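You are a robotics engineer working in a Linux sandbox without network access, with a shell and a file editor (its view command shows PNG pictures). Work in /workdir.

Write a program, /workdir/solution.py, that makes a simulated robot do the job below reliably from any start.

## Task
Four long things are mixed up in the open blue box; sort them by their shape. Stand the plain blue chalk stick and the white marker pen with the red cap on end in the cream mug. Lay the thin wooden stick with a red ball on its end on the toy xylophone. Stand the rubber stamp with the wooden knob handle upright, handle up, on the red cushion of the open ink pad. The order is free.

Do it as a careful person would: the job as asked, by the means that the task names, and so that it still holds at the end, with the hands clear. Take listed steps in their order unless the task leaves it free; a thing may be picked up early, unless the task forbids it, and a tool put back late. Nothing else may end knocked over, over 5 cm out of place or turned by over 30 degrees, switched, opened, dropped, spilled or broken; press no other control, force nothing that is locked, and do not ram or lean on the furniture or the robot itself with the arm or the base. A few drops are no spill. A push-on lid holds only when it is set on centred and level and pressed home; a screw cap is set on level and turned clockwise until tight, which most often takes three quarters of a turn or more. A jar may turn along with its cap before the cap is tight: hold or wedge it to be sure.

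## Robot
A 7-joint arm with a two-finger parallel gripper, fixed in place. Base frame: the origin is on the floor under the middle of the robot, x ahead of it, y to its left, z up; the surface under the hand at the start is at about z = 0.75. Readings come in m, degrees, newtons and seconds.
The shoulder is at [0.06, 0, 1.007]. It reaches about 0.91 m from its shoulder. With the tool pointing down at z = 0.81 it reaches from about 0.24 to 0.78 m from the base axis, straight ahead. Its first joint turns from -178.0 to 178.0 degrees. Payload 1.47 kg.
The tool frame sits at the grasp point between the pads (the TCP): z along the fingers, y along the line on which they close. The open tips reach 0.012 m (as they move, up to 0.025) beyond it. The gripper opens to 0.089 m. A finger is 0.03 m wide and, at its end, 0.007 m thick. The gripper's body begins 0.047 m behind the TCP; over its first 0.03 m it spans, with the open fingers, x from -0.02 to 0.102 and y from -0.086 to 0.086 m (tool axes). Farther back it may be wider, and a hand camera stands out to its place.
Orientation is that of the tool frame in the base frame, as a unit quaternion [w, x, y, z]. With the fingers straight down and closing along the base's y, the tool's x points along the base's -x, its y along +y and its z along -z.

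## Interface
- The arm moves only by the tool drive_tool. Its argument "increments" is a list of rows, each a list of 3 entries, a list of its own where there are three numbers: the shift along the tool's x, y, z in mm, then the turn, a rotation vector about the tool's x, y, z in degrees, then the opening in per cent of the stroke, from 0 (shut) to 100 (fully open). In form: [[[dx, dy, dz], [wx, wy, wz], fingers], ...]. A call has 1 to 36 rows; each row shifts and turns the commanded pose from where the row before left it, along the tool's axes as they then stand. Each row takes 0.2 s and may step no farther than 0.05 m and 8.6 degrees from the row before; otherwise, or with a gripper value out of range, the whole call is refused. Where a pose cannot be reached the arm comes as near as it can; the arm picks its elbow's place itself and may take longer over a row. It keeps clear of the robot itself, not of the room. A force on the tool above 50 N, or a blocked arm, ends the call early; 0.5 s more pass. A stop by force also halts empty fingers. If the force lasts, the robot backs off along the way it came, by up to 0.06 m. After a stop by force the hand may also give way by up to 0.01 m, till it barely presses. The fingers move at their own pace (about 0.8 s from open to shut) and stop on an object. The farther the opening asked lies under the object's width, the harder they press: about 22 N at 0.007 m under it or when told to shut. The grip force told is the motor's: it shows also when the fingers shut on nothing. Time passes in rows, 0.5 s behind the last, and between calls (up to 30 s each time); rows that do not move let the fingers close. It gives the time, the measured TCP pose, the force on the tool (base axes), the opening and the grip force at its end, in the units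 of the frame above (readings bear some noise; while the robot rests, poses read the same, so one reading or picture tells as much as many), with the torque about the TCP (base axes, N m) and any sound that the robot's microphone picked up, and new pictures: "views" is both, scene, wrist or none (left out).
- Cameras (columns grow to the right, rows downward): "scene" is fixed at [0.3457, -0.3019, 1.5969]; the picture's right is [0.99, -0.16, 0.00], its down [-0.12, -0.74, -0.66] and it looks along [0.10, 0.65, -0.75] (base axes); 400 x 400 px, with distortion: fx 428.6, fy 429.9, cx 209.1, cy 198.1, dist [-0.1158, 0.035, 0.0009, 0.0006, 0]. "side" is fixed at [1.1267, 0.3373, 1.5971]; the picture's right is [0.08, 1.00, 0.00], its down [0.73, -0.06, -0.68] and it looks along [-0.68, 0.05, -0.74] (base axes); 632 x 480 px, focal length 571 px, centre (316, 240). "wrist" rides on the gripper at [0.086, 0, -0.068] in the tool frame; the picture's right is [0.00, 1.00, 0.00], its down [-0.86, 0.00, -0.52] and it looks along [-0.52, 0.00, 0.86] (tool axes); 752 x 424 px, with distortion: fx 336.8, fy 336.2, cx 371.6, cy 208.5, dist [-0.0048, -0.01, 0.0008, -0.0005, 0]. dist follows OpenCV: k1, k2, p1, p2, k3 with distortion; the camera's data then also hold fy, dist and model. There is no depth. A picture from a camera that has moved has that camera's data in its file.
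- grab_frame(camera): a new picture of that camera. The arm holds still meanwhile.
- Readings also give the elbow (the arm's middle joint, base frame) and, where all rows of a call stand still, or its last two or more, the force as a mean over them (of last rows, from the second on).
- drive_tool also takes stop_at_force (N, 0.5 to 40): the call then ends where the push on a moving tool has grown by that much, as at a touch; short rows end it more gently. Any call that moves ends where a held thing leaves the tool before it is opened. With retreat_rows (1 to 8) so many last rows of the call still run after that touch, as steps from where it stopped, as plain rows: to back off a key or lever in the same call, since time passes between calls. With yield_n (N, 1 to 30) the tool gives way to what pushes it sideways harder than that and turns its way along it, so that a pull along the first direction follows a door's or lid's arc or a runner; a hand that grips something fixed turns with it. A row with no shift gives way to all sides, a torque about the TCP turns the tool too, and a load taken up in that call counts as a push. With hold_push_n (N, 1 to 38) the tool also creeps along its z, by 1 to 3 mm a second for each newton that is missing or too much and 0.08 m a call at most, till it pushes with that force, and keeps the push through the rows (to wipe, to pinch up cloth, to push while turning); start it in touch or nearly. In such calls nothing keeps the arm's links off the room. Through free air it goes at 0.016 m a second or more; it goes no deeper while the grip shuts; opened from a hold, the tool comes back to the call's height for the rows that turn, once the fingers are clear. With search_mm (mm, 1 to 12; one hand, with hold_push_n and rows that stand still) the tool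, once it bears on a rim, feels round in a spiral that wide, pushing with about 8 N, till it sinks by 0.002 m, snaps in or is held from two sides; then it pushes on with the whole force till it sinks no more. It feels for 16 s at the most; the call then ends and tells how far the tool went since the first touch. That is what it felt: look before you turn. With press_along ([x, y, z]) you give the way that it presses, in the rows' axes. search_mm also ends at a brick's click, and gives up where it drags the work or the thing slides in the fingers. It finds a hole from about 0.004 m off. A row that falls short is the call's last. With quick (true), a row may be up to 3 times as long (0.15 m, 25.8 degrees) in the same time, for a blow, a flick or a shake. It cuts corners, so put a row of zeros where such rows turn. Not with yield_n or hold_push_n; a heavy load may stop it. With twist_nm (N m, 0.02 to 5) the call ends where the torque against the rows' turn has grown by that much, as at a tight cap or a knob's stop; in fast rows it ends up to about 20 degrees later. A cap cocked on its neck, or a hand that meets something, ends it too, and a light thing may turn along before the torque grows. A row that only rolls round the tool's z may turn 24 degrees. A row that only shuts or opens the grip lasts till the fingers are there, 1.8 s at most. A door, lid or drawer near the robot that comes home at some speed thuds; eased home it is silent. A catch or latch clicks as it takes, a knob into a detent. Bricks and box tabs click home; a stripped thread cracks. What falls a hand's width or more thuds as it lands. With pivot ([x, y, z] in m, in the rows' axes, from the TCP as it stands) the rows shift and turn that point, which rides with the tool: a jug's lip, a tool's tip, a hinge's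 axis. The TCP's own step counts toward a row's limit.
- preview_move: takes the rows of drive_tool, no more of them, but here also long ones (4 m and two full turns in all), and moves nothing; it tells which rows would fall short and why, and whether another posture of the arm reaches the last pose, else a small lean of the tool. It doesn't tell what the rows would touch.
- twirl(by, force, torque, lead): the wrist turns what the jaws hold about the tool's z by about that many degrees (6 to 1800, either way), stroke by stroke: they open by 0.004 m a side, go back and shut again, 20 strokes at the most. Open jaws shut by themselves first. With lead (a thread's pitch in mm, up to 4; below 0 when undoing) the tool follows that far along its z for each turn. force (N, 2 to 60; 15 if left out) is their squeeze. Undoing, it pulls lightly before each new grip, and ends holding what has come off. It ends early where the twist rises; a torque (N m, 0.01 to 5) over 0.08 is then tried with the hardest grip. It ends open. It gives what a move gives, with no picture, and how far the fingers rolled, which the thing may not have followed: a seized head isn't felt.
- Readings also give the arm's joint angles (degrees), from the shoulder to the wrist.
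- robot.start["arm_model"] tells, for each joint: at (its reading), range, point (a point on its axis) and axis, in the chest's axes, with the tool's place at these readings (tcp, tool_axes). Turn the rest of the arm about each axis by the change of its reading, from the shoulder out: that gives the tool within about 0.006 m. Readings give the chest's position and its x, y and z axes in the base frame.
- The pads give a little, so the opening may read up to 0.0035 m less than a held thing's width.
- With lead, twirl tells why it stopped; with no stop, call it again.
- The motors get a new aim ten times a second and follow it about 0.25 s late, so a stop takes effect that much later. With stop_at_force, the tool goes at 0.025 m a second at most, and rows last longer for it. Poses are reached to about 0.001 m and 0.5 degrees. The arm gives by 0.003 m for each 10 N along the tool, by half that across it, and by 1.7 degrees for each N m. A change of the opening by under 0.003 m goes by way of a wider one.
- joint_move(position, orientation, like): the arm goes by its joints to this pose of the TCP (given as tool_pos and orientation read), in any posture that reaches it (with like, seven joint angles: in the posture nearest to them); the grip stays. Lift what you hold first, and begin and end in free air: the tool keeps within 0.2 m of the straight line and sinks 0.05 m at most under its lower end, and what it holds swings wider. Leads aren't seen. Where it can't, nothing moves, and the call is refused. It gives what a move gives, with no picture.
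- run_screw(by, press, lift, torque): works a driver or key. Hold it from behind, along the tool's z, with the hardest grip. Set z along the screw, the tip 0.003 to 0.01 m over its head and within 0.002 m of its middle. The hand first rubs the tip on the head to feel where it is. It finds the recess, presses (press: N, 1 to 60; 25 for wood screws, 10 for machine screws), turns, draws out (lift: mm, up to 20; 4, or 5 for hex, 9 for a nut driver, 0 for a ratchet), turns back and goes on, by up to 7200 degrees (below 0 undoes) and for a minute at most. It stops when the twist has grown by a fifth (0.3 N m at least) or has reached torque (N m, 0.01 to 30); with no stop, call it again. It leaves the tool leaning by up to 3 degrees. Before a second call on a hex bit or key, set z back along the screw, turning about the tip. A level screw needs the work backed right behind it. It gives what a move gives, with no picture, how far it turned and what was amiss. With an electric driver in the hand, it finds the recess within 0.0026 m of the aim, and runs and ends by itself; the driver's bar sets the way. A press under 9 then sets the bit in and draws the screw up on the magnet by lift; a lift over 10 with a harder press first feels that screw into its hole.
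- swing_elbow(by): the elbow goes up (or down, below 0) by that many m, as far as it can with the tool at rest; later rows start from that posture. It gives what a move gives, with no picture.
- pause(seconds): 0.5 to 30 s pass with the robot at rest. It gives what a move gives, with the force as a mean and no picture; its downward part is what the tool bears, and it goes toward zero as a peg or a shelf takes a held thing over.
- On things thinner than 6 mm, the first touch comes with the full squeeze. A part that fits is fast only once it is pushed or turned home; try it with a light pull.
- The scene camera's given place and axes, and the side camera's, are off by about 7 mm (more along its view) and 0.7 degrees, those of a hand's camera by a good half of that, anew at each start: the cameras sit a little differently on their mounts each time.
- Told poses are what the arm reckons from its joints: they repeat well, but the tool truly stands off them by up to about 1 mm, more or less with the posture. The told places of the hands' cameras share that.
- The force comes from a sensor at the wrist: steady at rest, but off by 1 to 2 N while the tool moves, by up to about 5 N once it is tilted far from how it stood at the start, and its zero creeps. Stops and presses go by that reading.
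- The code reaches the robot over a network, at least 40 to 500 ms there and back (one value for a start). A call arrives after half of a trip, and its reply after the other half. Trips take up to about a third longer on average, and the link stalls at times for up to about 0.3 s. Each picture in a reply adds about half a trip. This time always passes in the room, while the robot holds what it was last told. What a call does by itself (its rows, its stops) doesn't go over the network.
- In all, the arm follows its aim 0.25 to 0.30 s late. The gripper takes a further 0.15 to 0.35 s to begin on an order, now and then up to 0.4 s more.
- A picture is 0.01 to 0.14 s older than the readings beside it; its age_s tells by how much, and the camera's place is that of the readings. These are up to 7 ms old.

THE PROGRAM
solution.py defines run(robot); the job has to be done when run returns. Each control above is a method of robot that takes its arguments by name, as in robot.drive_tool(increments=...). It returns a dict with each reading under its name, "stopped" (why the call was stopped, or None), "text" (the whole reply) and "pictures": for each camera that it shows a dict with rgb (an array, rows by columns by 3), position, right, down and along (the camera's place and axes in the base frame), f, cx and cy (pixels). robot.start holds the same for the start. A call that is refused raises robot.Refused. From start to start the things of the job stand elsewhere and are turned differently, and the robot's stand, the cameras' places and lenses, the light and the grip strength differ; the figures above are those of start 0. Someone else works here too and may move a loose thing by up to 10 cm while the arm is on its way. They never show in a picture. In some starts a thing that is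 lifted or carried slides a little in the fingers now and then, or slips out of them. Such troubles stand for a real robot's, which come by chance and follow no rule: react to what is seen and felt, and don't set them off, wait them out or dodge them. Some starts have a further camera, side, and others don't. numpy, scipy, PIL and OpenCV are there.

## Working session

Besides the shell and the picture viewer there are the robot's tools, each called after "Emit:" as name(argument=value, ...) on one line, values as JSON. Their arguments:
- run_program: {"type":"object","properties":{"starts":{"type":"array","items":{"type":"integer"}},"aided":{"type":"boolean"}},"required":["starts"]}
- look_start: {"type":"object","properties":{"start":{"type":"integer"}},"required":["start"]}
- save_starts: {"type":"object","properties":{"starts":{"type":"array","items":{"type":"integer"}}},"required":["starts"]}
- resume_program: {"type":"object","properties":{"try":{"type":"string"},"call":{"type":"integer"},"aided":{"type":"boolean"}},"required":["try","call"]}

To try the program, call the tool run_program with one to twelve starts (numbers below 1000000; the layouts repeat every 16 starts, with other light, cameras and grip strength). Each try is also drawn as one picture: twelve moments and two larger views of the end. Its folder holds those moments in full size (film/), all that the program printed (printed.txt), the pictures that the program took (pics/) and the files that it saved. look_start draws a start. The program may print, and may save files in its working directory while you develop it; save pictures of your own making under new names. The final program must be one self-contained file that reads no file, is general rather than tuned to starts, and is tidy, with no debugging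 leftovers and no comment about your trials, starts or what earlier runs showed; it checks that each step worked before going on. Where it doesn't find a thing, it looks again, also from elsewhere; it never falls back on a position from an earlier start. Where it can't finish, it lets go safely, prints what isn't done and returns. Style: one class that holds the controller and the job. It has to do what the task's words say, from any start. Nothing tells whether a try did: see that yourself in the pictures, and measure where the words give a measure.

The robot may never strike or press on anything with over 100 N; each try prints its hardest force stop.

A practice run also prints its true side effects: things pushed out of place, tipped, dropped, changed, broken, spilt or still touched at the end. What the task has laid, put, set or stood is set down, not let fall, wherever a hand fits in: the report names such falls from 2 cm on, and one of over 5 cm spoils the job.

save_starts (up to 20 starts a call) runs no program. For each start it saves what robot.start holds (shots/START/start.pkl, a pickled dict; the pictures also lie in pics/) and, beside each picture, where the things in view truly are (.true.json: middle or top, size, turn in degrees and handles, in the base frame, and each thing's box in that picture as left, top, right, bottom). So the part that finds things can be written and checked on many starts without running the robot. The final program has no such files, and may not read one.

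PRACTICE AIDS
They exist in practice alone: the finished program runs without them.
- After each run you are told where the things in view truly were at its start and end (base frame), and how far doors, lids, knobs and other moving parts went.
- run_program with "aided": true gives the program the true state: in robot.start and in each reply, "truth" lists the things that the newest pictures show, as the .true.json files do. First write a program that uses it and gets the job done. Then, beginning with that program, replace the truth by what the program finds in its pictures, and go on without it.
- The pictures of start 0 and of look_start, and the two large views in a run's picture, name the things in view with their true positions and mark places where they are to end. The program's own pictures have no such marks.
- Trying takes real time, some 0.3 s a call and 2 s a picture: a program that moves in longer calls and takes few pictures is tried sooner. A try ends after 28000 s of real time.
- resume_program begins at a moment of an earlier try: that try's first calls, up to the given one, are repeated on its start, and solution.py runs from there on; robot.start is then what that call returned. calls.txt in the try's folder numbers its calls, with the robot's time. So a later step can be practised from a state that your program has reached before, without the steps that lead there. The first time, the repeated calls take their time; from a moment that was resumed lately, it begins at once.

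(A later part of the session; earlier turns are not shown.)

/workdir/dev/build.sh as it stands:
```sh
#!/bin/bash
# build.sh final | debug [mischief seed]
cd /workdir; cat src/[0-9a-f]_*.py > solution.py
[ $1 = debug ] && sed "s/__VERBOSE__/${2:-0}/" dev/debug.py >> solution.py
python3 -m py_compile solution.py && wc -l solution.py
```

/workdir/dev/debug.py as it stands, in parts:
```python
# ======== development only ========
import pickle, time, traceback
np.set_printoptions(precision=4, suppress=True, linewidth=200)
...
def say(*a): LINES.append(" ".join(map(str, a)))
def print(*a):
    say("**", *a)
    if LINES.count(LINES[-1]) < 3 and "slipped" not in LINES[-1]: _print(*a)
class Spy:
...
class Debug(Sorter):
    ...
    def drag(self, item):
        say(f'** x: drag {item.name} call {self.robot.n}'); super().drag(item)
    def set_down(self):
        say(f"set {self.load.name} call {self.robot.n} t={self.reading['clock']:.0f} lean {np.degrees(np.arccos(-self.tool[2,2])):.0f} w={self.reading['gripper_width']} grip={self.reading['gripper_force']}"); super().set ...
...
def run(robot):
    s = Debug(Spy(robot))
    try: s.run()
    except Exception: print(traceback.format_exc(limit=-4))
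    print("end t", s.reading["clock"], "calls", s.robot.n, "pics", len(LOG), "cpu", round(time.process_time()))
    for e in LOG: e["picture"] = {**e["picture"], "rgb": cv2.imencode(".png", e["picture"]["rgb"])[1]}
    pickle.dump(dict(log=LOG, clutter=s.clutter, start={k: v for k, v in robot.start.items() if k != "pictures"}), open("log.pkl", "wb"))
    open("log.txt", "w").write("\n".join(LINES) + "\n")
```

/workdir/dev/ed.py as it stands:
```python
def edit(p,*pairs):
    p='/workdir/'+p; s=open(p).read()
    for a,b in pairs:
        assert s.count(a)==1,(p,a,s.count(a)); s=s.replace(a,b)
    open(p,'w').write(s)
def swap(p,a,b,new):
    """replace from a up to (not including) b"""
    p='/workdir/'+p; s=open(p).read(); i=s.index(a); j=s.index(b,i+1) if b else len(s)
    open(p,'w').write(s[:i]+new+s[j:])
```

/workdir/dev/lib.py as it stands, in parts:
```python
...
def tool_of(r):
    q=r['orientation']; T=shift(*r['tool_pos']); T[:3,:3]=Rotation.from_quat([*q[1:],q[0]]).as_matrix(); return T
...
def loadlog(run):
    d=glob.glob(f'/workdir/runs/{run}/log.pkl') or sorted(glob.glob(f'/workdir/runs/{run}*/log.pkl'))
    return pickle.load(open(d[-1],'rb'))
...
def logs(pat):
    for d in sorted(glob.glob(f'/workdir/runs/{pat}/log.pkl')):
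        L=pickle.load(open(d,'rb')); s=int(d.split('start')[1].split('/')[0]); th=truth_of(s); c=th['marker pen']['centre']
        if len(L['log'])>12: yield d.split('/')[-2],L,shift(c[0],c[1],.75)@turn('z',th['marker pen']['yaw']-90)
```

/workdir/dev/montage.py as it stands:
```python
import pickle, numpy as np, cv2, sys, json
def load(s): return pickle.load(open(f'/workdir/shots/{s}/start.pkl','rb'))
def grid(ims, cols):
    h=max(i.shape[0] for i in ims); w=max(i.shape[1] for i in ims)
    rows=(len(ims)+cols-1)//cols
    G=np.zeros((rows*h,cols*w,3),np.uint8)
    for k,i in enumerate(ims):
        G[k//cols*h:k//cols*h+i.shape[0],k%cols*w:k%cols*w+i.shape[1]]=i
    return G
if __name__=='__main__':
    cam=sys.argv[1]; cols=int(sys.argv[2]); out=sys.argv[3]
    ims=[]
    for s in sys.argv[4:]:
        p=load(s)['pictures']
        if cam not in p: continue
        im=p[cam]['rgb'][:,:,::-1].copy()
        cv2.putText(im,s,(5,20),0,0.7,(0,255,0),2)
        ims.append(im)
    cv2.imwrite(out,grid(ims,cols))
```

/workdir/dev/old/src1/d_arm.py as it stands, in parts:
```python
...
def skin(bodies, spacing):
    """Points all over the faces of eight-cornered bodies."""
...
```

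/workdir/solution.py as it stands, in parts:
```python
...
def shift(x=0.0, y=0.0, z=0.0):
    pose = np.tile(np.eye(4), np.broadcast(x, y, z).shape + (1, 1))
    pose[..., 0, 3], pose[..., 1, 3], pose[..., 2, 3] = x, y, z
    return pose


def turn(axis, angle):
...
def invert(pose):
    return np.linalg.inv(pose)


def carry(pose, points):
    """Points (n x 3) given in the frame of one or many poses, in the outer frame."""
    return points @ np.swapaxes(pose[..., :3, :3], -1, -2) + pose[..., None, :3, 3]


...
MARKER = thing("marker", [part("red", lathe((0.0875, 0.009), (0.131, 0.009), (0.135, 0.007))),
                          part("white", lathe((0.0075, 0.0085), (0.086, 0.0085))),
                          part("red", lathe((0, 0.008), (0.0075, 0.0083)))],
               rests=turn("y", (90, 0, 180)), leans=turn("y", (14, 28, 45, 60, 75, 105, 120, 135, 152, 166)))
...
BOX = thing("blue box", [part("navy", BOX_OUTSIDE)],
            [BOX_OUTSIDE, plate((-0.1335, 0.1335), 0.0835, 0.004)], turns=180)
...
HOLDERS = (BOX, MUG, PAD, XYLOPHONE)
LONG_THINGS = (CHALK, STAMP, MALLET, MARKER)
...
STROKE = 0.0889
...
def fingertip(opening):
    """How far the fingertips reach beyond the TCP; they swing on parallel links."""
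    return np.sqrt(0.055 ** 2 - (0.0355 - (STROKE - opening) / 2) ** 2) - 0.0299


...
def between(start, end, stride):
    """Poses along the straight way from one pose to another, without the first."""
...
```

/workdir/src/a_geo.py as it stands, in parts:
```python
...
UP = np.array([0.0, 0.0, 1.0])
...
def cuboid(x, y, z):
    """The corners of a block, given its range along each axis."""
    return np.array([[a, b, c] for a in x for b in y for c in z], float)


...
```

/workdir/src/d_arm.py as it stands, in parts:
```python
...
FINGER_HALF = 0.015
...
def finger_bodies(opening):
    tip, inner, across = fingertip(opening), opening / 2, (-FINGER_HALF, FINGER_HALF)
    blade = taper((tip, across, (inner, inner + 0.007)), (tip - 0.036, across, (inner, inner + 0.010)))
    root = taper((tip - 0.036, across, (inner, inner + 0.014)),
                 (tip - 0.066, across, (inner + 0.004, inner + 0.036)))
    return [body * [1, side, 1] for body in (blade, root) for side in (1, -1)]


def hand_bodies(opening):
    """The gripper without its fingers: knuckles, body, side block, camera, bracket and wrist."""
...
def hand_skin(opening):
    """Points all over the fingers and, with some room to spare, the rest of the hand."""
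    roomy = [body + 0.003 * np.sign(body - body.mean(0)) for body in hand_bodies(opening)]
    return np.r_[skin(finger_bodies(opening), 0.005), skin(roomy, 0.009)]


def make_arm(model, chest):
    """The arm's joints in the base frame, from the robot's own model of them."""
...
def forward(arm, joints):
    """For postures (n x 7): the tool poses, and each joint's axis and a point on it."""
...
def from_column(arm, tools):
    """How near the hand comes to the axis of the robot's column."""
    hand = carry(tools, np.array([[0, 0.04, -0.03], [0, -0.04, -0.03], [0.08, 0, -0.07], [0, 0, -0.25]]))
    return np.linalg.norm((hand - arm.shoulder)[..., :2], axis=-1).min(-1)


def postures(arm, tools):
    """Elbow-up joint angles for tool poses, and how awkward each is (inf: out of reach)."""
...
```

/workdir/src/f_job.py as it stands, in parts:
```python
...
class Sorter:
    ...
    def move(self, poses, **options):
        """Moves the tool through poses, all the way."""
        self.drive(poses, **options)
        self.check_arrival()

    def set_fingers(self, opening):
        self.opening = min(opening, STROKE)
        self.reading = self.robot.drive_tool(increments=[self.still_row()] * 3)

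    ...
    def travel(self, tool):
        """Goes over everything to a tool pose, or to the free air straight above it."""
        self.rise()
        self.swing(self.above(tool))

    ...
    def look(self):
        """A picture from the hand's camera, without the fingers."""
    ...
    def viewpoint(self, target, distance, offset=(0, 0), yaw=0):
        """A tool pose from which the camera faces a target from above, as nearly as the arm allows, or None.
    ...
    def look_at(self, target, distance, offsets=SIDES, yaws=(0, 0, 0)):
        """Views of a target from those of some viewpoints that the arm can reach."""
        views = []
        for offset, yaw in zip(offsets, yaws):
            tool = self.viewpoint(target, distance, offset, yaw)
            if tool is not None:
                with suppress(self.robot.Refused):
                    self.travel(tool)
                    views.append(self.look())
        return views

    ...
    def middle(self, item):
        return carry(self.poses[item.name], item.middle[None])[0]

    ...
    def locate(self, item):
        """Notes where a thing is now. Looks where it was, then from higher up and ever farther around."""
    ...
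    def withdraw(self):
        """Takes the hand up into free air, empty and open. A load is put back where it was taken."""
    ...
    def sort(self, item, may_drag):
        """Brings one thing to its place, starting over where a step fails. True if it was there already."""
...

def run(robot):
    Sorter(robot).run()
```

```bash
cd /workdir/dev; cat > t14.py <<'E'
from lib import *
Q=[]
for n,L,b in logs('01[2-6]_*'):
    arm=make_arm(L['start']['arm_model'],np.array(L['start']['chest position'])); T=np.array([e['tool'] for e in L['log']]); q,c=postures(arm,T); w=forward(arm,q)[2][:,5]-arm.shoulder
    Q.append(np.c_[q,c,np.hypot(w[:,0],w[:,1]),w[:,2],from_column(arm,T)])
Q=np.concatenate(Q); print(arm.limits.T); print(len(Q)); print(Q[np.argsort(-Q[:,3])[:40:3]].round(2))
q=np.array([[-72.25,-26.06,-5.07,151.27,49.48,76.38,0],[-69.12,-29.9,-5.5,154.68,45.77,80.47,0]]); T,_,w=forward(arm,q); w=w[:,5]-arm.shoulder; print(np.hypot(w[:,0],w[:,1]),w[:,2],T[:,:3,3],T[:,:3,2])
E
python3 t14.py; grep -B3 -m2 REFUSED ../runs/016_start19/log.txt | cut -c1-200; grep -h REFUSED ../runs/016_start19/log.txt | head -2 | cut -c320-
```

```text
[[-175.  -46. -175.   -3. -175.  -95. -175.]
 [ 175.  118.  175.  181.  175.  178.  175.]]
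2619
[[  3.91 -45.87   0.08 173.81  -0.46  58.49  -3.47    inf   0.14   0.09   0.2 ]
 [ 21.35 -33.32  -0.03 170.08   0.17  43.02  46.97   1.36   0.17   0.08   0.22]
 [ 25.52 -50.57   0.19 165.37  -1.21  72.23  -8.8     inf   0.15   0.15   0.2 ]
 [ 39.11 -25.47  -0.04 164.65   0.24  41.    -9.41   0.6    0.2    0.08   0.28]
 [-12.8  -29.22  -0.06 164.33   0.44  52.85   3.23   0.63   0.2    0.09   0.25]
 [ 23.98 -59.46  -3.69 163.56  25.92  53.98 -29.68    inf   0.13   0.19   0.2 ]
 [ 44.03 -56.67   5.37 163.48 -34.67  85.21  91.15    inf   0.14   0.18   0.18]
 [ 44.01 -56.37   5.36 163.41 -34.7   85.29  91.23    inf   0.14   0.18   0.18]
 [ 43.96 -56.61   5.34 163.39 -34.56  85.27  90.74    inf   0.14   0.18   0.18]
 [ 44.   -56.52   5.34 163.37 -34.54  85.33  91.06    inf   0.14   0.18   0.18]
 [ 44.19 -56.24   5.36 163.32 -34.8   85.43  91.41    inf   0.14   0.18   0.18]
 [ 43.9  -56.46   5.33 163.3  -34.57  85.28  90.99    inf   0.14   0.18   0.18]
 [ 43.69 -56.36   5.31 163.25 -34.51  85.12  90.78    inf   0.14   0.18   0.18]
 [ 74.61 -55.6    5.3  163.08 -34.89  83.94  90.02    inf   0.14   0.18   0.19]]
[0.2433 0.2254] [0.1516 0.1478] [[ 0.2867 -0.2215  0.9713]
 [ 0.2842 -0.1725  0.9646]] [[ 0.704   0.3423 -0.6222]
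 [ 0.6369  0.4521 -0.6244]]
  hold chalk v98 moved 21.9mm 20.0deg w=0.0324 err [  8.3  10.1 -16.7] tilt 90
  SLID chalk v98 base [ -8.3 -10.1  16.7] tool [ -5.    1.7 -20.6] tilt 90 up -0.34
** setback: the way to the blue box has changed
   [call 265] REFUSED it found no way there; nothing moved {'position': [0.2868059244074654, -0.22182502767705015, 0.9713971621905511], 'orientation': [-0.05178219594496128, 0.8511783694458235, 0.2942
  find mug v[99] True 0.1s 0.69/1.00 [ 0.318 -0.099  0.797] up 1.00 err [0.3 0. ]
set chalk call 265 t=590 lean 22 w=0.032 grip=27.4
   [call 271] REFUSED it found no way there; nothing moved {'position': [0.28702473909563, -0.2222535030985202, 0.971397162168574], 'orientation': [-0.051543480809196296, 0.8513410012140751, 0.2937776
67747, 49.487143653665356, 76.3804949717
, 49.537178445943766, 76.31545150270739,
```

```bash
cd /workdir/dev; python3 - <<'E'
from ed import *
edit('src/f_job.py',('''            tool = self.viewpoint(target, distance, offset, yaw)
            if tool is not None:
                with suppress(self.robot.Refused):
                    self.travel(tool)
                    views.append(self.look())
''','''            for other_way in (0, 60, -60):
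                tool = self.viewpoint(target, distance, offset, yaw + other_way)
                with suppress(self.robot.Refused):
                    if tool is not None:
                        self.travel(tool)
                        views.append(self.look())
                    break
'''))
edit('dev/debug.py',('''def run(robot):
    s = Debug(Spy(robot))
    try: s.run()
''','''STATE = None
def scenario(s): pass
def run(robot):
    if STATE:
        st = pickle.loads(zlib.decompress(base64.b85decode(STATE))); now = robot.drive_tool(increments=[[[0,0,0],[0,0,0],min(100, 100*robot.start["gripper_width"]/STROKE)]], views="wrist")
        spy = Spy(robot); spy.start = {**st["start"], **now}; spy.start["chest position"] = st["start"]["chest position"]; s = Debug(spy); spy.n = st["call"] + 1
        s.mount, s.white, s.clutter, s.poses = st["mount"], st["white"], st["clutter"], st["poses"]; s.traces = {i.name: s.middle(BOX) for i in HOLDERS + LONG_THINGS}
    else: s = Debug(Spy(robot))
    try: scenario(s); s.run()
'''),('import pickle, time, traceback','import pickle, time, traceback, zlib, base64'),
('for k, v in robot.start.items() if','for k, v in s.robot.start.items() if'))
E
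cat > resume.py <<'E'
# resume.py RUN CALL [scenario.py] [mischief]: a debug build that goes on from a moment of an earlier run
from lib import *
import zlib,base64,os
L=loadlog(sys.argv[1]); call=int(sys.argv[2]); e=[e for e in L['log'] if e['call']<=call][-1]
st=dict(start=L['start'],call=call,mount=L['log'][-1]['mount'],white=e['white'],clutter=L['clutter'],poses=e.get('after',e['poses']))
os.system('/workdir/dev/build.sh debug '+(sys.argv[4] if len(sys.argv)>4 else '0'))
open('/workdir/solution.py','a').write(f"STATE = {base64.b85encode(zlib.compress(pickle.dumps(st)))!r}\n"+(open(sys.argv[3]).read() if len(sys.argv)>3 and sys.argv[3]!='-' else ''))
E
cat > sc_wall.py <<'E'
def scenario(s):
    for item in (MARKER,):
        s.withdraw(); s.locate(item); box = s.poses[BOX.name]; x = carry(invert(box), s.middle(item)[None])[0, 0]
        a = box @ shift(x + 0.035, 0, 0.008) @ turn("x", 180) @ shift(z=-fingertip(0.0)); b = box @ shift(-0.1335 + GAP + 0.009 + 0.015, 0, 0.008) @ turn("x", 180) @ shift(z=-fingertip(0.0))
        s.set_fingers(0.0); s.travel(a); s.move(between(s.tool, a, 0.005)); s.move(between(a, b, 0.002)); s.withdraw(); s.locate(item)
        say("** x: pushed to", carry(invert(box), s.middle(item)[None])[0], "call", s.robot.n)
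        s.sort(item, True); s.sort(item, True)
    s.run = lambda: None
GAP = 0.012
E
grep -H "^take marker" ../runs/01[45]_*/log.txt | cut -c1-100
```

```text
../runs/014_start0/log.txt:take marker call 124 t=261
../runs/014_start0/log.txt:take marker call 152 t=330
../runs/014_start11/log.txt:take marker call 112 t=246
../runs/014_start11/log.txt:take marker call 137 t=310
../runs/014_start14/log.txt:take marker call 125 t=268
../runs/014_start14/log.txt:take marker call 153 t=338
../runs/014_start15/log.txt:take marker call 142 t=293
../runs/014_start15/log.txt:take marker call 171 t=364
../runs/014_start7/log.txt:take marker call 117 t=245
../runs/014_start7/log.txt:take marker call 142 t=308
../runs/014_start8/log.txt:take marker call 160 t=312
../runs/014_start8/log.txt:take marker call 179 t=347
../runs/014_start8/log.txt:take marker call 200 t=384
../runs/014_start8/log.txt:take marker call 208 t=398
../runs/014_start8/log.txt:take marker call 216 t=412
../runs/014_start8/log.txt:take marker call 224 t=426
../runs/014_start8/log.txt:take marker call 232 t=441
../runs/014_start8/log.txt:take marker call 240 t=455
../runs/014_start8/log.txt:take marker call 261 t=493
../runs/014_start8/log.txt:take marker call 269 t=507
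../runs/014_start8/log.txt:take marker call 277 t=522
../runs/014_start8/log.txt:take marker call 285 t=536
../runs/014_start8/log.txt:take marker call 293 t=551
../runs/014_start8/log.txt:take marker call 301 t=566
../runs/014_start8/log.txt:take marker call 322 t=603
../runs/014_start8/log.txt:take marker call 330 t=617
../runs/014_start8/log.txt:take marker call 338 t=632
../runs/014_start8/log.txt:take marker call 346 t=646
../runs/014_start8/log.txt:take marker call 354 t=661
../runs/014_start8/log.txt:take marker call 362 t=675
../runs/015_start7/log.txt:take marker call 126 t=274
../runs/015_start7/log.txt:take marker call 155 t=349
../runs/015_start8/log.txt:take marker call 121 t=257
../runs/015_start8/log.txt:take marker call 140 t=297
../runs/015_start8/log.txt:take marker call 169 t=369
```

```bash
cd /workdir/dev; python3 resume.py 014_start11 112 sc_wall.py; ls ../runs/014_start11 | head; sed -n 110,114p ../runs/014_start11/calls.txt | cut -c1-150
```

```text
1578 solution.py
calls.txt
film
film.png
log.pkl
log.txt
pics
printed.txt
solution.py
110 241.0 s drive_tool
111 245.1 s joint_move
112 246.1 s drive_tool
113 250.4 s drive_tool
114 252.5 s joint_move
```

Emit:
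resume_program(try="014_start11", call=112, aided=true)

```text
start 11: the program ran to its end; ended at 709 s after 177 calls; force stops 0; side effects: none; picture: runs/017_start11/film.png
truly, at the start (base frame, m): chalk stick middle [0.535, 0.225, 0.802], turned -90.0 degrees; mug top [0.317, -0.084, 0.757], turned -28.0 degrees; rubber stamp middle [0.47, 0.215, 0.793], turned -90.0 degrees; ink pad top [0.278, 0.734, 0.764], turned -91.0 degrees; marker pen middle [0.5, 0.3, 0.763], turned 0.0 degrees; xylophone mallet middle [0.5, 0.372, 0.765], turned -32.0 degrees; toy xylophone middle [0.735, 0.276, 0.771], turned -161.0 degrees; gift box middle [0.5, 0.3, 0.798], turned -90.0 degrees
truly, at the end (base frame, m): chalk stick middle [0.32, -0.079, 0.805], turned -114.0 degrees; mug top [0.317, -0.084, 0.757], turned -28.0 degrees; rubber stamp middle [0.278, 0.733, 0.803], turned 87.0 degrees; ink pad top [0.278, 0.734, 0.764], turned -91.0 degrees; marker pen middle [0.505, 0.179, 0.762], turned 1.0 degrees; xylophone mallet middle [0.737, 0.283, 0.802], turned -72.0 degrees; toy xylophone middle [0.735, 0.276, 0.771], turned -161.0 degrees; gift box middle [0.503, 0.3, 0.798], turned -90.0 degrees; song book middle [0.661, 0.02, 0.756], turned -102.0 degrees; mug middle [0.333, -0.092, 0.797], turned -28.0 degrees; teddy bear middle [0.86, 0.026, 0.768]; rear wheels middle [0.916, 0.264, 0.763], turned to -0.0 degrees (shut 0.0, open 360.0); wooden lorry middle [0.926, 0.236, 0.777], turned -70.0 degrees; front wheels middle [0.936, 0.208, 0.763], turned to -0.0 degrees (shut 0.0, open 360.0); nail polish bottle cap middle [0.631, -0.217, 0.795], turned -90.0 degrees; nail polish bottle cap middle [0.673, -0.205, 0.795], turned -90.0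 degrees
truly, parts that move: rear wheels turns from 0 (shut) to 360 (open) degrees: -0 at the start, -0 to -0 on the way, -0 at the end; front wheels turns from 0 (shut) to 360 (open) degrees: -0 at the start, -0 to -0 on the way, -0 at the end
setback: a move has ended early: stopped in row 7: the force on the tool changed by as much as was asked; the commanded pose now lies on the row's line, as far along as the tool got
setback: a move has ended early: stopped in row 7: the force on the tool changed by as much as was asked; the commanded pose now lies on the row's line, as far along as the tool got
setback: the way planned for the marker no longer fits
end t 708.3 calls 289 pics 59 cpu 25
```

```bash
cd /workdir/dev; grep -v "find \(mug\|blue\|xyl\|ink\|chalk\|stamp\|mallet\)" ../runs/017_start11/log.txt | cut -c1-170 | head -70
```

```text
  find marker v[0, 1] True 0.5s 0.89/1.00 [0.5   0.303 0.763] up 0.00 err [ 0.2  2.7 -0. ] tilt 0
  TRUTH marker pen moved [   1. -123.   -1.] between v1 and v2
  find marker v[2, 3] True 0.4s 0.89/0.99 [0.502 0.179 0.763] up 0.00 err [0.7 2.3 1. ] tilt 54
  find marker v[4, 5] True 0.3s 0.89/0.75 [0.502 0.179 0.763] up 0.00 err [0.8 2.1 1. ] tilt 54
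** x: pushed to [-0.1221 -0.001   0.013 ] call 132
  find marker v[6, 7] True 0.3s 0.89/0.75 [0.502 0.18  0.763] up 0.00 err [0.7 2.5 1. ] tilt 54
take marker call 140 t=316
** x: no plan
** x: drag marker call 140
  confirm marker v10 True 0.87/1.00 moved 0.2mm 0.1deg err [0.6 2.3 1. ] tilt 54
   [call 145 t=333.6] stopped: stopped in row 15: the force on the tool changed b F=[-0.3, -0.1, 0.4] w=0.0 z=0.7947
  find marker v[11, 12] True 0.9s 0.73/0.75 [0.502 0.182 0.763] up 0.00 err [0.2 2.  1. ] tilt 36
take marker call 156 t=359
  confirm marker v15 True 0.75/1.00 moved 0.5mm 0.0deg err [0.7 1.9 1. ] tilt 36
  confirm marker v16 True 0.24/1.00 moved 0.3mm 0.0deg err [0.5 1.8 1. ] tilt 36
   [call 162 t=375.4] stopped: stopped in row 7: the force on the tool changed by F=[-0.1, -0.6, 0.7] w=0.0419 z=0.8037
** setback: a move has ended early: stopped in row 7: the force on the tool changed by as much as was asked; the commanded pose now lies on the row's line, as far along a
  find marker v[17, 18] True 1.0s 0.67/0.77 [0.503 0.182 0.763] up -0.00 err [0.8 2.5 1. ] tilt 36
take marker call 172 t=397
** x: no plan
** x: drag marker call 172
  confirm marker v21 True 0.86/1.00 moved 0.8mm 0.0deg err [0.1 2.1 1. ] tilt 36
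   [call 177 t=415.2] stopped: stopped in row 17: the force on the tool changed b F=[-0.1, -0.3, 0.6] w=0.0 z=0.7946
  find marker v[22, 23] True 0.3s 0.78/0.80 [0.503 0.185 0.763] up 0.00 err [ 0.3  2.1 -0. ] tilt 18
take marker call 188 t=440
** x: no plan
** x: drag marker call 188
  confirm marker v26 True 0.87/1.00 moved 0.3mm 0.1deg err [-0.1  2.  -0. ] tilt 18
   [call 193 t=456.8] stopped: stopped in row 17: the force on the tool changed b F=[-0.1, -0.3, 0.5] w=0.0 z=0.7941
  TRUTH marker pen moved [ 0. -6. -1.] between v26 and v27
  find marker v[27, 28] True 0.3s 0.77/0.75 [0.503 0.179 0.763] up 0.00 err [0.3 2.4 1. ] tilt 54
take marker call 204 t=481
** x: no plan
** x: drag marker call 204
  confirm marker v31 True 0.88/1.00 moved 0.6mm 0.0deg err [-0.3  2.1  1. ] tilt 54
   [call 209 t=499.1] stopped: stopped in row 16: the force on the tool changed b F=[0.3, -0.3, 0.3] w=0.0 z=0.7946
  find marker v[32, 33] True 0.9s 0.75/0.75 [0.504 0.182 0.763] up 0.00 err [0.6 2.2 1. ] tilt 36
take marker call 220 t=524
  confirm marker v36 True 0.71/0.83 moved 1.1mm 0.0deg err [1.5 1.7 1. ] tilt 36
  confirm marker v37 True 0.37/0.86 moved 0.4mm 0.0deg err [1.9 1.9 1. ] tilt 36
   [call 226 t=540.3] stopped: stopped in row 7: the force on the tool changed by F=[-0.2, -0.3, 1.4] w=0.0416 z=0.8008
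** setback: a move has ended early: stopped in row 7: the force on the tool changed by as much as was asked; the commanded pose now lies on the row's line, as far along a
  find marker v[38, 39] True 0.9s 0.68/0.78 [0.504 0.183 0.763] up -0.00 err [1.1 2.7 1. ] tilt 36
take marker call 236 t=562
** x: no plan
** x: drag marker call 236
  confirm marker v42 True 0.87/1.00 moved 0.9mm 0.1deg err [0.4 2.1 1. ] tilt 36
   [call 241 t=579.1] stopped: stopped in row 16: the force on the tool changed b F=[-0.2, -0.4, 0.7] w=0.0 z=0.7955
  TRUTH marker pen moved [1. 8. 1.] between v42 and v43
  find marker v[43, 44] True 0.3s 0.82/0.89 [0.504 0.19  0.763] up 0.00 err [-0.  2. -0.] tilt 18
take marker call 252 t=604
** x: no plan
** x: drag marker call 252
  confirm marker v47 True 0.87/1.00 moved 0.4mm 0.0deg err [-0.4  2.2 -0. ] tilt 18
   [call 257 t=621.0] stopped: stopped in row 16: the force on the tool changed b F=[0.0, -0.3, 0.5] w=0.0 z=0.7956
  TRUTH marker pen moved [ 0. 12.  1.] between v47 and v48
  find marker v[48, 49] True 0.3s 0.88/1.00 [0.504 0.201 0.763] up 0.00 err [ 0.5  1.1 -1. ] tilt 90
take marker call 268 t=648
** x: no plan
** x: drag marker call 268
  confirm marker v52 True 0.87/1.00 moved 0.5mm 0.0deg err [-0.   1.2 -1. ] tilt 90
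   [call 273 t=665.9] stopped: stopped in row 13: the force on the tool changed b F=[-0.1, -0.3, 0.2] w=0.0 z=0.7975
  TRUTH marker pen moved [  1. -21.  -2.] between v52 and v53
  find marker v[53, 54] True 0.3s 0.82/0.88 [0.506 0.182 0.763] up 0.00 err [0.9 2.6 1. ] tilt 36
take marker call 284 t=694
  confirm marker v57 True 0.62/0.94 moved 0.8mm 0.0deg err [1.7 2.5 1. ] tilt 36
  confirm marker v58 True 0.09/0.56 moved 11.1mm 0.0deg err [12.9  2.6  1. ] tilt 36
** setback: the way planned for the marker no longer fits
** end t 708.3 calls 289 pics 59 cpu 25
```

View /workdir/runs/017_start11/film.png

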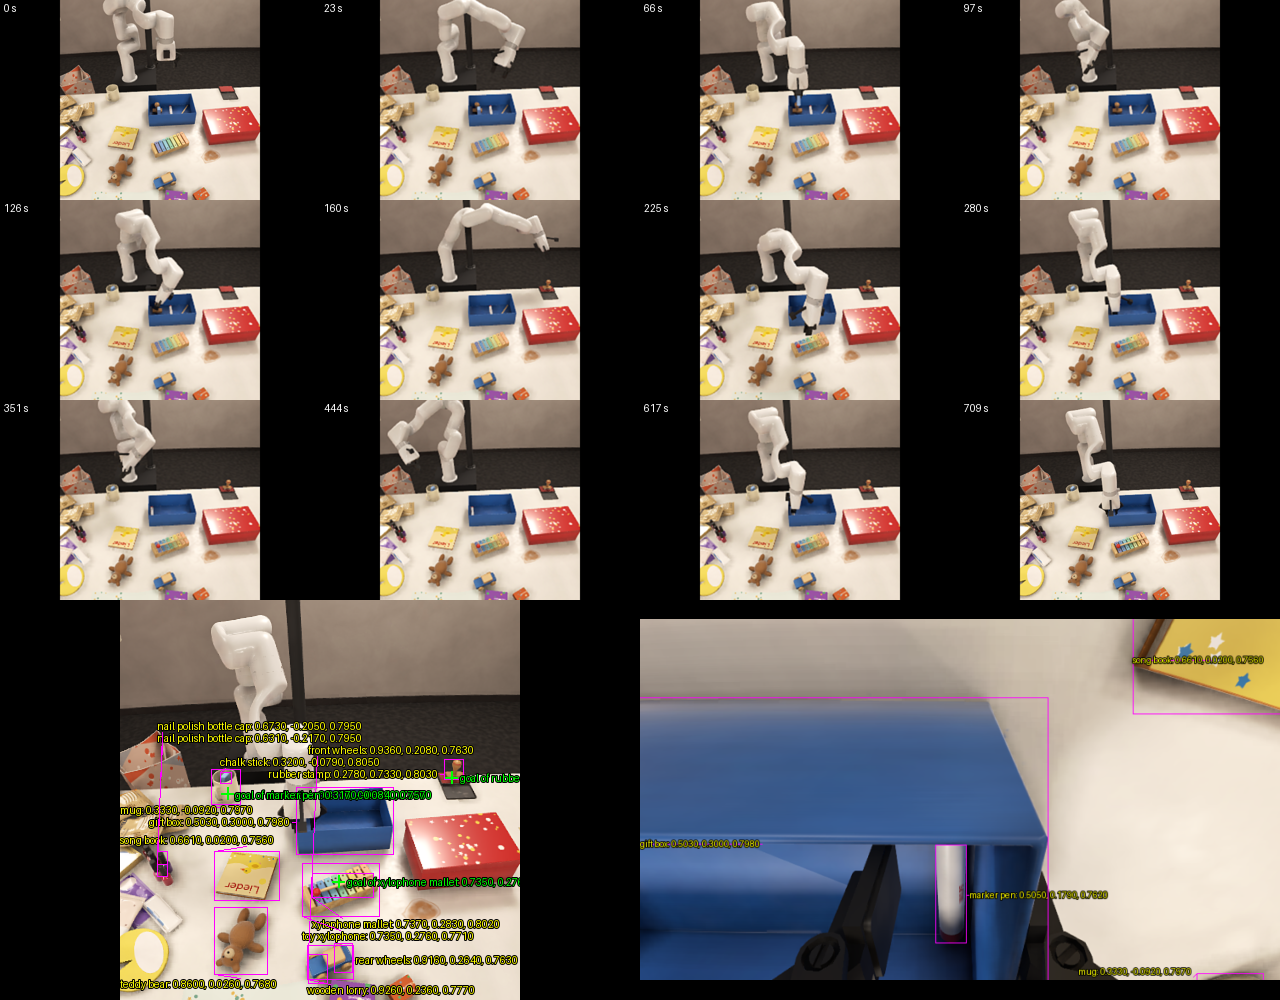

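```bash
cd /workdir/dev; python3 - <<'E'
from ed import *
edit('src/d_arm.py',('''    """Points all over the fingers and, with some room to spare, the rest of the hand."""
    roomy = [body + 0.003 * np.sign(body - body.mean(0)) for body in hand_bodies(opening)]
    return np.r_[skin(finger_bodies(opening), 0.005), skin(roomy, 0.009)]
''','''    """Points on the fingers, in the gap between them and, with some room to spare, on the rest of the hand.

    Along the edges they lie so close that no thin wall passes between them."""
    gap = cuboid((-FINGER_HALF, FINGER_HALF), (-opening / 2, opening / 2), (fingertip(opening),) * 2)
    roomy = [body + 0.003 * np.sign(body - body.mean(0)) for body in hand_bodies(opening)]
    edges = [np.linspace(body[i], body[i | bit], int(np.linalg.norm(body[i] - body[i | bit]) / 0.005) + 2)
             for body in [gap] + finger_bodies(opening) + roomy for i in range(8) for bit in (1, 2, 4) if not i & bit]
    return np.concatenate(edges + [skin(roomy, 0.014)])
'''))
E
python3 - <<'E'
from lib import *
print(len(hand_skin(.04)))
E
OMP_NUM_THREADS=1 timeout 500 python3 t5.py 0 3 8 14 | cut -c1-170
```

```text
2848
0 chalk 1.3 op 0.044 at 0.088 lean 8 up -0.1 q [ 31  21   0 110   5  56  28] 0.0 -> lean 8 up -0.1 q [ 40 -20   0 157  -2  50  -9] 0.3 0.2+0.3s
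0 stamp 2.2 op 0.056 at 0.073 lean 24 up +0.4 q [  28    7    1  137   40   38 -109] 0.3 -> lean 24 up +0.4 q [71 58 -1 58 -5 40 14] 0.2 0.2+0.1s
0 mallet 2.6 op 0.032 at 0.106 lean 20 up +0.3 q [ 52  28  -5 116 -29  24 106] 0.3 -> lean 16 up +0.3 q [ 27  38  -2  92 -14  39  51] 0.1 0.1+0.1s
0 marker 0.4 op 0.042 at 0.067 lean 16 up +0.3 q [ 47  21  -3 126 -26  23  67] 0.2 -> lean 16 up +0.3 q [ 32  18   3 131  30  25 -82] 0.3 0.1+0.5s
0 marker 1.9 op 0.042 at 0.124 lean 32 up +0.5 q [ 53  44  -3  85 -18  78 149] 0.6 -> lean 58 up -0.8 q [ 73  12   0 127 -27  93 -21] 0.1 0.1+0.1s
3 chalk 1.3 op 0.044 at 0.088 lean 8 up -0.1 q [-26  24   0 105   3  59  18] 0.0 -> lean 8 up -0.1 q [-20 -20   0 158   2  50   8] 0.3 0.1+0.3s
3 stamp 2.6 op 0.056 at 0.070 lean 48 up -0.7 q [-10  45  -2  81 -18  98 -23] 0.0 -> lean 48 up -0.7 q [  33   64  -11   57  -44   27 -106] 0.7 0.2+0.1s
3 mallet 2.4 op 0.020 at 0.089 lean 16 up +0.3 q [ -16   37    2   96   16   56 -127] 0.3 -> lean 16 up +0.3 q [-30  45   3  79  15  47 -62] 0.1 0.1+0.1s
3 marker 0.4 op 0.042 at 0.067 lean 16 up +0.3 q [-12  21  -3 128 -22  18  51] 0.2 -> lean 16 up +0.3 q [-27  21   3 126  28  31 -93] 0.2 0.1+0.5s
3 marker 1.8 op 0.042 at 0.124 lean 32 up +0.5 q [ -3  40  -3  92 -23  71 142] 0.4 -> lean 58 up -0.8 q [-55  10   0 131  29  92  22] 0.1 0.1+0.1s
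8 chalk 2.6 op 0.044 at 0.096 lean 24 up -0.4 q [22 28  1 98  9 77 20] 0.0 -> lean 24 up -0.4 q [ 26 -24   0 159  -2  69  -3] 0.6 0.1+0.5s
8 stamp 0.9 op 0.056 at 0.068 lean 8 up +0.1 q [  28    5    0  138   13   38 -102] 0.2 -> lean 8 up +0.1 q [ 61  46   1  74   5  53 -40] 0.0 0.2+0.1s
8 mallet 2.7 op 0.032 at 0.106 lean 20 up +0.3 q [ 47  23  -5 125 -33  20 106] 0.5 -> lean 16 up +0.3 q [ 24  42   3  83  17  49 -74] 0.1 0.1+0.1s
8 marker 0.7 op 0.042 at 0.043 lean 8 up +0.1 q [ 41  16  -1 133 -12  25  51] 0.1 -> lean 8 up +0.1 q [ 28  13   1 136  15  28 -75] 0.1 0.1+0.5s
8 marker 1.9 op 0.042 at 0.124 lean 32 up +0.5 q [ 50  37  -3  97 -21  72 148] 0.5 -> lean 58 up -0.8 q [ 56   5   0 137 -16  95 -12] 0.4 0.1+0.1s
14 chalk 0.8 op 0.044 at 0.081 lean 0 up +0.0 q [ 33  17   0 119   0  44  33] 0.0 -> lean 0 up +0.0 q [ 16 -11   0 153   0  39 -14] 0.1 0.1+0.1s
14 stamp 2.6 op 0.056 at 0.070 lean 48 up -0.7 q [ 45  46  -2  78 -12 102 -14] 0.0 -> lean 48 up -0.7 q [  79   65  -11   56  -38   20 -118] 0.9 0.2+0.0s
14 mallet 2.6 op 0.032 at 0.106 lean 20 up +0.3 q [ 52  28  -5 116 -29  24 106] 0.3 -> lean 16 up +0.3 q [ 24  52   2  67  11  49 -44] 0.1 0.1+0.1s
14 marker 0.4 op 0.042 at 0.067 lean 16 up +0.3 q [ 47  21  -3 126 -26  23  67] 0.2 -> lean 16 up +0.3 q [ 32  18   3 131  30  25 -82] 0.3 0.1+0.5s
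14 marker 1.9 op 0.042 at 0.124 lean 32 up +0.5 q [ 53  44  -3  85 -18  78 149] 0.6 -> lean 58 up -0.8 q [ 54   2   2 143 -51  78 -33] 0.3 0.1+0.1s
```

```bash
cd /workdir/dev; python3 - <<'E'
from ed import *
edit('dev/debug.py',('''        say(f'** x: drag {item.name} call {self.robot.n}'); super().drag(item)
''','''        say(f'** x: drag {item.name} call {self.robot.n}'); super().drag(item); say(f"  drag end {self.tool[:3,3]} F={self.reading['ft_force']}")
'''),('''STATE = None
''','''STATE = None
_stroke = drag_stroke
def drag_stroke(world, item, pose, random):
    r = _stroke(world, item, pose, random)
    if r: say(f"** x: stroke {1e3*(r[1]-r[0])[:2,3].round(3)} from {r[0][:3,3].round(3)} tip-thing {1e3*carry(invert(pose), carry(r[0], fingertip(0)*UP[None]))[0].round(3)} z {r[0][:3,2].round(2)} x {r[0][:3,0].round(2)}")
    return r
'''))
E
python3 resume.py 014_start11 112 sc_wall.py
```

```text
1588 solution.py
```

Emit:
resume_program(try="014_start11", call=112, aided=true)

```text
start 11: the program ran to its end; ended at 695 s after 172 calls; force stops 0; side effects: none; picture: runs/018_start11/film.png
truly, at the start (base frame, m): chalk stick middle [0.535, 0.225, 0.802], turned -90.0 degrees; mug top [0.317, -0.084, 0.757], turned -28.0 degrees; rubber stamp middle [0.47, 0.215, 0.793], turned -90.0 degrees; ink pad top [0.278, 0.734, 0.764], turned -91.0 degrees; marker pen middle [0.5, 0.3, 0.763], turned 0.0 degrees; xylophone mallet middle [0.5, 0.372, 0.765], turned -32.0 degrees; toy xylophone middle [0.735, 0.276, 0.771], turned -161.0 degrees; gift box middle [0.5, 0.3, 0.798], turned -90.0 degrees
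truly, at the end (base frame, m): chalk stick middle [0.32, -0.079, 0.805], turned -114.0 degrees; mug top [0.317, -0.084, 0.757], turned -28.0 degrees; rubber stamp middle [0.278, 0.733, 0.803], turned 87.0 degrees; ink pad top [0.278, 0.734, 0.764], turned -91.0 degrees; marker pen middle [0.31, -0.103, 0.824], turned -59.0 degrees; xylophone mallet middle [0.737, 0.283, 0.802], turned -72.0 degrees; toy xylophone middle [0.735, 0.276, 0.771], turned -161.0 degrees; mug middle [0.333, -0.092, 0.797], turned -28.0 degrees; rice cake bag middle [0.436, -0.289, 0.764], turned -167.0 degrees; rice cake bag middle [0.502, -0.34, 0.791], turned 179.0 degrees; rice cake bag middle [0.38, -0.439, 0.783], turned -134.0 degrees; bath crayon pack middle [0.332, -0.453, 0.759], turned -155.0 degrees; nail polish bottle cap middle [0.577, -0.289, 0.795], turned -90.0 degrees; nail polish bottle cap middle [0.601, -0.268, 0.795], turned -90.0 degrees; nail polish bottle middle [0.577, -0.289, 0.786], turned -90.0 degrees; nail polish bottle cap middle [0.625, -0.247, 0.795], turned -90.0 degrees
truly, parts that move: rear wheels turns from 0 (shut) to 360 (open) degrees: -0 at the start, -0 to -0 on the way, -0 at the end; front wheels turns from 0 (shut) to 360 (open) degrees: -0 at the start, -0 to -0 on the way, -0 at the end
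end t 694.5 calls 284 pics 56 cpu 23
```

```bash
cd /workdir/dev; grep -v "find \(mug\|blue\|xyl\|ink\|chalk\|stamp\|mallet\)" ../runs/018_start11/log.txt | cut -c1-170 | head -70
```

```text
  find marker v[0, 1] True 0.4s 0.89/1.00 [0.5   0.302 0.763] up 0.00 err [0.3 2.3 0. ] tilt 0
  TRUTH marker pen moved [   0. -122.   -1.] between v1 and v2
  find marker v[2, 3] True 0.3s 0.88/1.00 [0.501 0.18  0.763] up 0.00 err [1.  1.8 1. ] tilt 54
  find marker v[4, 5] True 0.2s 0.88/0.75 [0.501 0.18  0.763] up 0.00 err [0.7 1.6 1. ] tilt 54
** x: pushed to [-0.1212  0.0001  0.013 ] call 132
  find marker v[6, 7] True 0.2s 0.89/0.75 [0.501 0.18  0.763] up 0.00 err [0.9 1.7 1. ] tilt 54
take marker call 140 t=315
** x: no plan
** x: drag marker call 140
** x: stroke [0. 8.] from [0.501 0.191 0.795] tip-thing [-8.  8. 68.] z [-0.   -0.14 -0.99] x [ 0.    0.99 -0.14]
  confirm marker v10 True 0.86/1.00 moved 0.4mm 0.0deg err [0.7 2.  1. ] tilt 54
   [call 145 t=332.4] stopped: stopped in row 18: the force on the tool changed b F=[0.1, 0.1, 0.4] w=0.0 z=0.7947
  drag end [0.5016 0.1999 0.7941] F=[-1.6, 0.0, 3.3]
  find marker v[11, 12] True 0.8s 0.68/0.76 [0.501 0.182 0.763] up 0.00 err [0.3 2.4 1. ] tilt 36
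take marker call 156 t=357
** x: no plan
** x: drag marker call 156
** x: stroke [0. 8.] from [0.501 0.194 0.795] tip-thing [-8.  8. 68.] z [-0.   -0.14 -0.99] x [ 0.    0.99 -0.14]
  confirm marker v15 True 0.87/1.00 moved 0.7mm 0.0deg err [-0.4  2.7  1. ] tilt 36
   [call 161 t=375.2] stopped: stopped in row 17: the force on the tool changed b F=[-0.2, -0.3, 0.4] w=0.0 z=0.7947
  drag end [0.5014 0.2025 0.7941] F=[-2.1, -0.2, 3.4]
  find marker v[16, 17] True 0.3s 0.82/0.82 [0.502 0.185 0.763] up 0.00 err [ 1.   2.1 -0. ] tilt 18
take marker call 172 t=400
** x: no plan
** x: drag marker call 172
** x: stroke [-0. 24.] from [0.502 0.189 0.795] tip-thing [-8. -0. 68.] z [ 0.   -0.14 -0.99] x [-0.    0.99 -0.14]
  confirm marker v20 True 0.87/1.00 moved 0.4mm 0.1deg err [ 0.7  2.2 -0. ] tilt 18
   [call 177 t=416.9] stopped: stopped in row 15: the force on the tool changed b F=[-0.1, 0.0, 0.2] w=0.0 z=0.7957
  drag end [0.5013 0.2139 0.7942] F=[0.4, 0.1, 3.3]
  TRUTH marker pen moved [ 0. 12.  1.] between v20 and v21
  find marker v[21, 22] True 0.3s 0.82/1.00 [0.502 0.196 0.763] up -0.00 err [ 0.7  1.3 -1. ] tilt 54
take marker call 188 t=443
** x: no plan
** x: drag marker call 188
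** x: stroke [-0. 32.] from [0.502 0.196 0.795] tip-thing [-8. -4. 67.] z [ 0.   -0.14 -0.99] x [-0.01  0.99 -0.14]
  confirm marker v25 True 0.87/1.00 moved 0.5mm 0.1deg err [ 0.3  1.3 -1. ] tilt 54
   [call 193 t=460.9] stopped: stopped in row 14: the force on the tool changed b F=[0.3, -0.3, 0.4] w=0.0 z=0.7964
  drag end [0.5015 0.2289 0.7937] F=[-1.7, 0.0, 5.6]
  TRUTH marker pen moved [ 1. 18. -1.] between v25 and v26
  find marker v[26, 27] True 0.3s 0.88/1.00 [0.502 0.213 0.763] up 0.00 err [ 0.2 -0.3 -0. ] tilt 162
take marker call 204 t=488
** x: no plan
** x: drag marker call 204
** x: stroke [-1. 48.] from [0.502 0.204 0.795] tip-thing [ -8. -12.  68.] z [ 0.   -0.14 -0.99] x [-0.03  0.99 -0.14]
  confirm marker v30 True 0.87/1.00 moved 0.3mm 0.0deg err [-0.  -0.1 -0. ] tilt 162
   [call 209 t=506.5] stopped: stopped in row 13: the force on the tool changed b F=[-0.1, -0.3, 0.5] w=0.0 z=0.7974
  drag end [0.5016 0.2517 0.7944] F=[0.5, -0.1, 3.4]
  TRUTH marker pen moved [ 0. 21. -1.] between v30 and v31
  find marker v[31, 32] True 0.3s 0.87/1.00 [0.502 0.236 0.763] up 0.00 err [0.2 2.1 1. ] tilt 54
take marker call 220 t=535
  confirm marker v35 True 0.93/1.00 moved 0.6mm 0.0deg err [-0.3  1.9  1. ] tilt 54
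  confirm marker v36 True 0.75/1.00 moved 0.1mm 0.0deg err [-0.3  1.9  1. ] tilt 54
  hold marker v37 moved 0.0mm 0.0deg w=0.0168 err [-0.9  3.7  0.7] tilt 58
set marker call 229 t=558 lean 20 w=0.0168 grip=28.1
  hold marker v38 moved 0.0mm 0.0deg w=0.0168 err [3.  1.7 1.9] tilt 70
  hold marker v39 moved 0.0mm 0.0deg w=0.0168 err [3.5 1.5 1.3] tilt 70
  SLID marker v39 base [-3.5 -1.5 -1.3] tool [-1.8 -3.5  0.9] tilt 70 up -0.00
   [call 236 t=579.9] stopped: stopped in row 27: the force on the tool changed b F=[0.3, 0.0, 0.3] w=0.0168 z=0.7894
  hold marker v40 moved 0.0mm 0.0deg w=0.0168 err [4.  1.  1.4] tilt 70
  SLID marker v40 base [-4.  -1.  -1.4] tool [-1.3 -4.   1.1] tilt 70 up -0.00
  find marker v[41, 42] True 0.5s 0.87/1.00 [0.503 0.35  0.763] up -0.00 err [0.8 0.6 1. ] tilt 54
take marker call 248 t=607
  confirm marker v45 True 0.82/1.00 moved 0.1mm 0.0deg err [0.7 0.6 1. ] tilt 54
  confirm marker v46 True 0.83/1.00 moved 0.3mm 0.0deg err [0.8 0.9 1. ] tilt 54
  hold marker v47 moved 0.0mm 0.0deg w=0.0179 err [1.3 1.2 0.9] tilt 56
set marker call 258 t=631 lean 32 w=0.0179 grip=28.0
   [call 266] REFUSED it found no way there; nothing moved {'position': [0.2863471358125353, -0.2084345867314253, 0.9683005828614136], 'orientation': [-0.0625146684665951
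  hold marker v51 moved 0.0mm 0.0deg w=0.0176 err [ 1.9  0.6 -0.7] tilt 89
  confirm mug v51 True 0.00/0.00 moved 0.0mm 0.0deg err [0.6 0.1]
  hold marker v52 moved 0.0mm 0.0deg w=0.0176 err [ 2.  -0.1 -0.9] tilt 90
```

```bash
cd /workdir/dev; tail -22 ../runs/018_start11/log.txt | cut -c1-400 | head -12; sed -n '262,272p' ../runs/018_start11/calls.txt; cat > t14.py <<'E'
from lib import *
L=loadlog('018_start11'); arm=make_arm(L['start']['arm_model'],np.array(L['start']['chest position']))
for n in range(47,53):
    e=L['log'][n]; q,c=postures(arm,e['tool'][None]); print(n,e['call'],e['tool'][:3,3],q[0].round(),c)
T=tool_of(dict(tool_pos=[0.2868059244074654, -0.22182502767705015, 0.9713971621905511],orientation=[-0.05178219594496128, 0.8511783694458235, 0.29424854934405376, 0.4315458014852963]))
q,c=postures(arm,T[None]); print(q,c,T); print(forward(arm,q)[2][0])
E
python3 t14.py
```

```text
  find blue box v[41, 42] True 0.1s 0.99/0.83 [0.502 0.3   0.798] up 1.00 err [0.4 0.5 0.5] tilt 0
  find marker v[41, 42] True 0.5s 0.87/1.00 [0.503 0.35  0.763] up -0.00 err [0.8 0.6 1. ] tilt 54
  find chalk v[43, 44] True 0.1s 0.86/1.00 [ 0.321 -0.079  0.805] up 1.00 err [ 0.7 -0.1 -0. ] tilt 0
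  find mug v[43, 44] True 0.1s 0.73/0.66 [ 0.318 -0.084  0.798] up 1.00 err [ 0.5 -0. ]
take marker call 248 t=607
  confirm marker v45 True 0.82/1.00 moved 0.1mm 0.0deg err [0.7 0.6 1. ] tilt 54
  confirm marker v46 True 0.83/1.00 moved 0.3mm 0.0deg err [0.8 0.9 1. ] tilt 54
  hold marker v47 moved 0.0mm 0.0deg w=0.0179 err [1.3 1.2 0.9] tilt 56
set marker call 258 t=631 lean 32 w=0.0179 grip=28.0
   [call 266] REFUSED it found no way there; nothing moved {'position': [0.2863471358125353, -0.2084345867314253, 0.9683005828614136], 'orientation': [-0.06251466846659515, 0.8434182130186885, 0.31658849209600337, 0.429545528258941], 'like': [-71.48104883357306, -26.67638723653897, -5.148910012871539, 152.0846812696699, 48.38067407612911, 77.56876929118624,
  find chalk v[49, 50] True 0.1s 0.86/1.00 [ 0.321 -0.079  0.805] up 1.00 err [ 0.9 -0.  -0. ] tilt 0
  find mug v[49, 50] True 0.1s 0.78/0.66 [ 0.318 -0.084  0.798] up 1.00 err [0.6 0.1]
262 637.4 s drive_tool
263 642.2 s joint_move
264 643.1 s drive_tool
265 646.9 s joint_move
266 651.2 s joint_move
267 652.2 s drive_tool
268 654.6 s joint_move
269 656.1 s joint_move
270 657.7 s joint_move
271 658.7 s drive_tool
272 663.5 s drive_tool
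47 258 [0.5027 0.2933 0.9139] [ 22.   8.   2. 122.  43.  44. -96.] [0.309]
48 262 [ 0.3234 -0.084   1.0077] [ 15. -11.   1. 133. -37. 104. -37.] [0.2653]
49 264 [0.3721 0.037  0.9693] [ 35. -26.   5. 151. -49.  77. 138.] [0.8891]
50 268 [ 0.3211 -0.183   0.9864] [ -64.  -19.   -3.  142.   44.   85. -157.] [1.0634]
51 272 [ 0.3232 -0.0845  1.0072] [ 15. -11.   1. 133. -37. 104. -37.] [0.2663]
52 274 [ 0.3236 -0.0836  0.941 ] [ 14.  -5.   1. 139. -37.  94. -31.] [0.2308]
[[ -72.2428  -26.047    -5.0752  151.2947   49.5146   76.333  -136.7447]] [0.9052] [[ 0.4544  0.5456  0.7042  0.2868]
 [ 0.4562 -0.8215  0.3421 -0.2218]
 [ 0.7651  0.1658 -0.6222  0.9714]
 [ 0.      0.      0.      1.    ]]
[[ 0.06   -0.0001  1.0072]
 [ 0.06   -0.0001  1.0072]
 [ 0.0208  0.1224  1.2704]
 [ 0.0307  0.0762  1.2935]
 [ 0.1098 -0.2381  1.1586]
 [ 0.1098 -0.2381  1.1586]
 [ 0.1813 -0.273   1.0646]]
```

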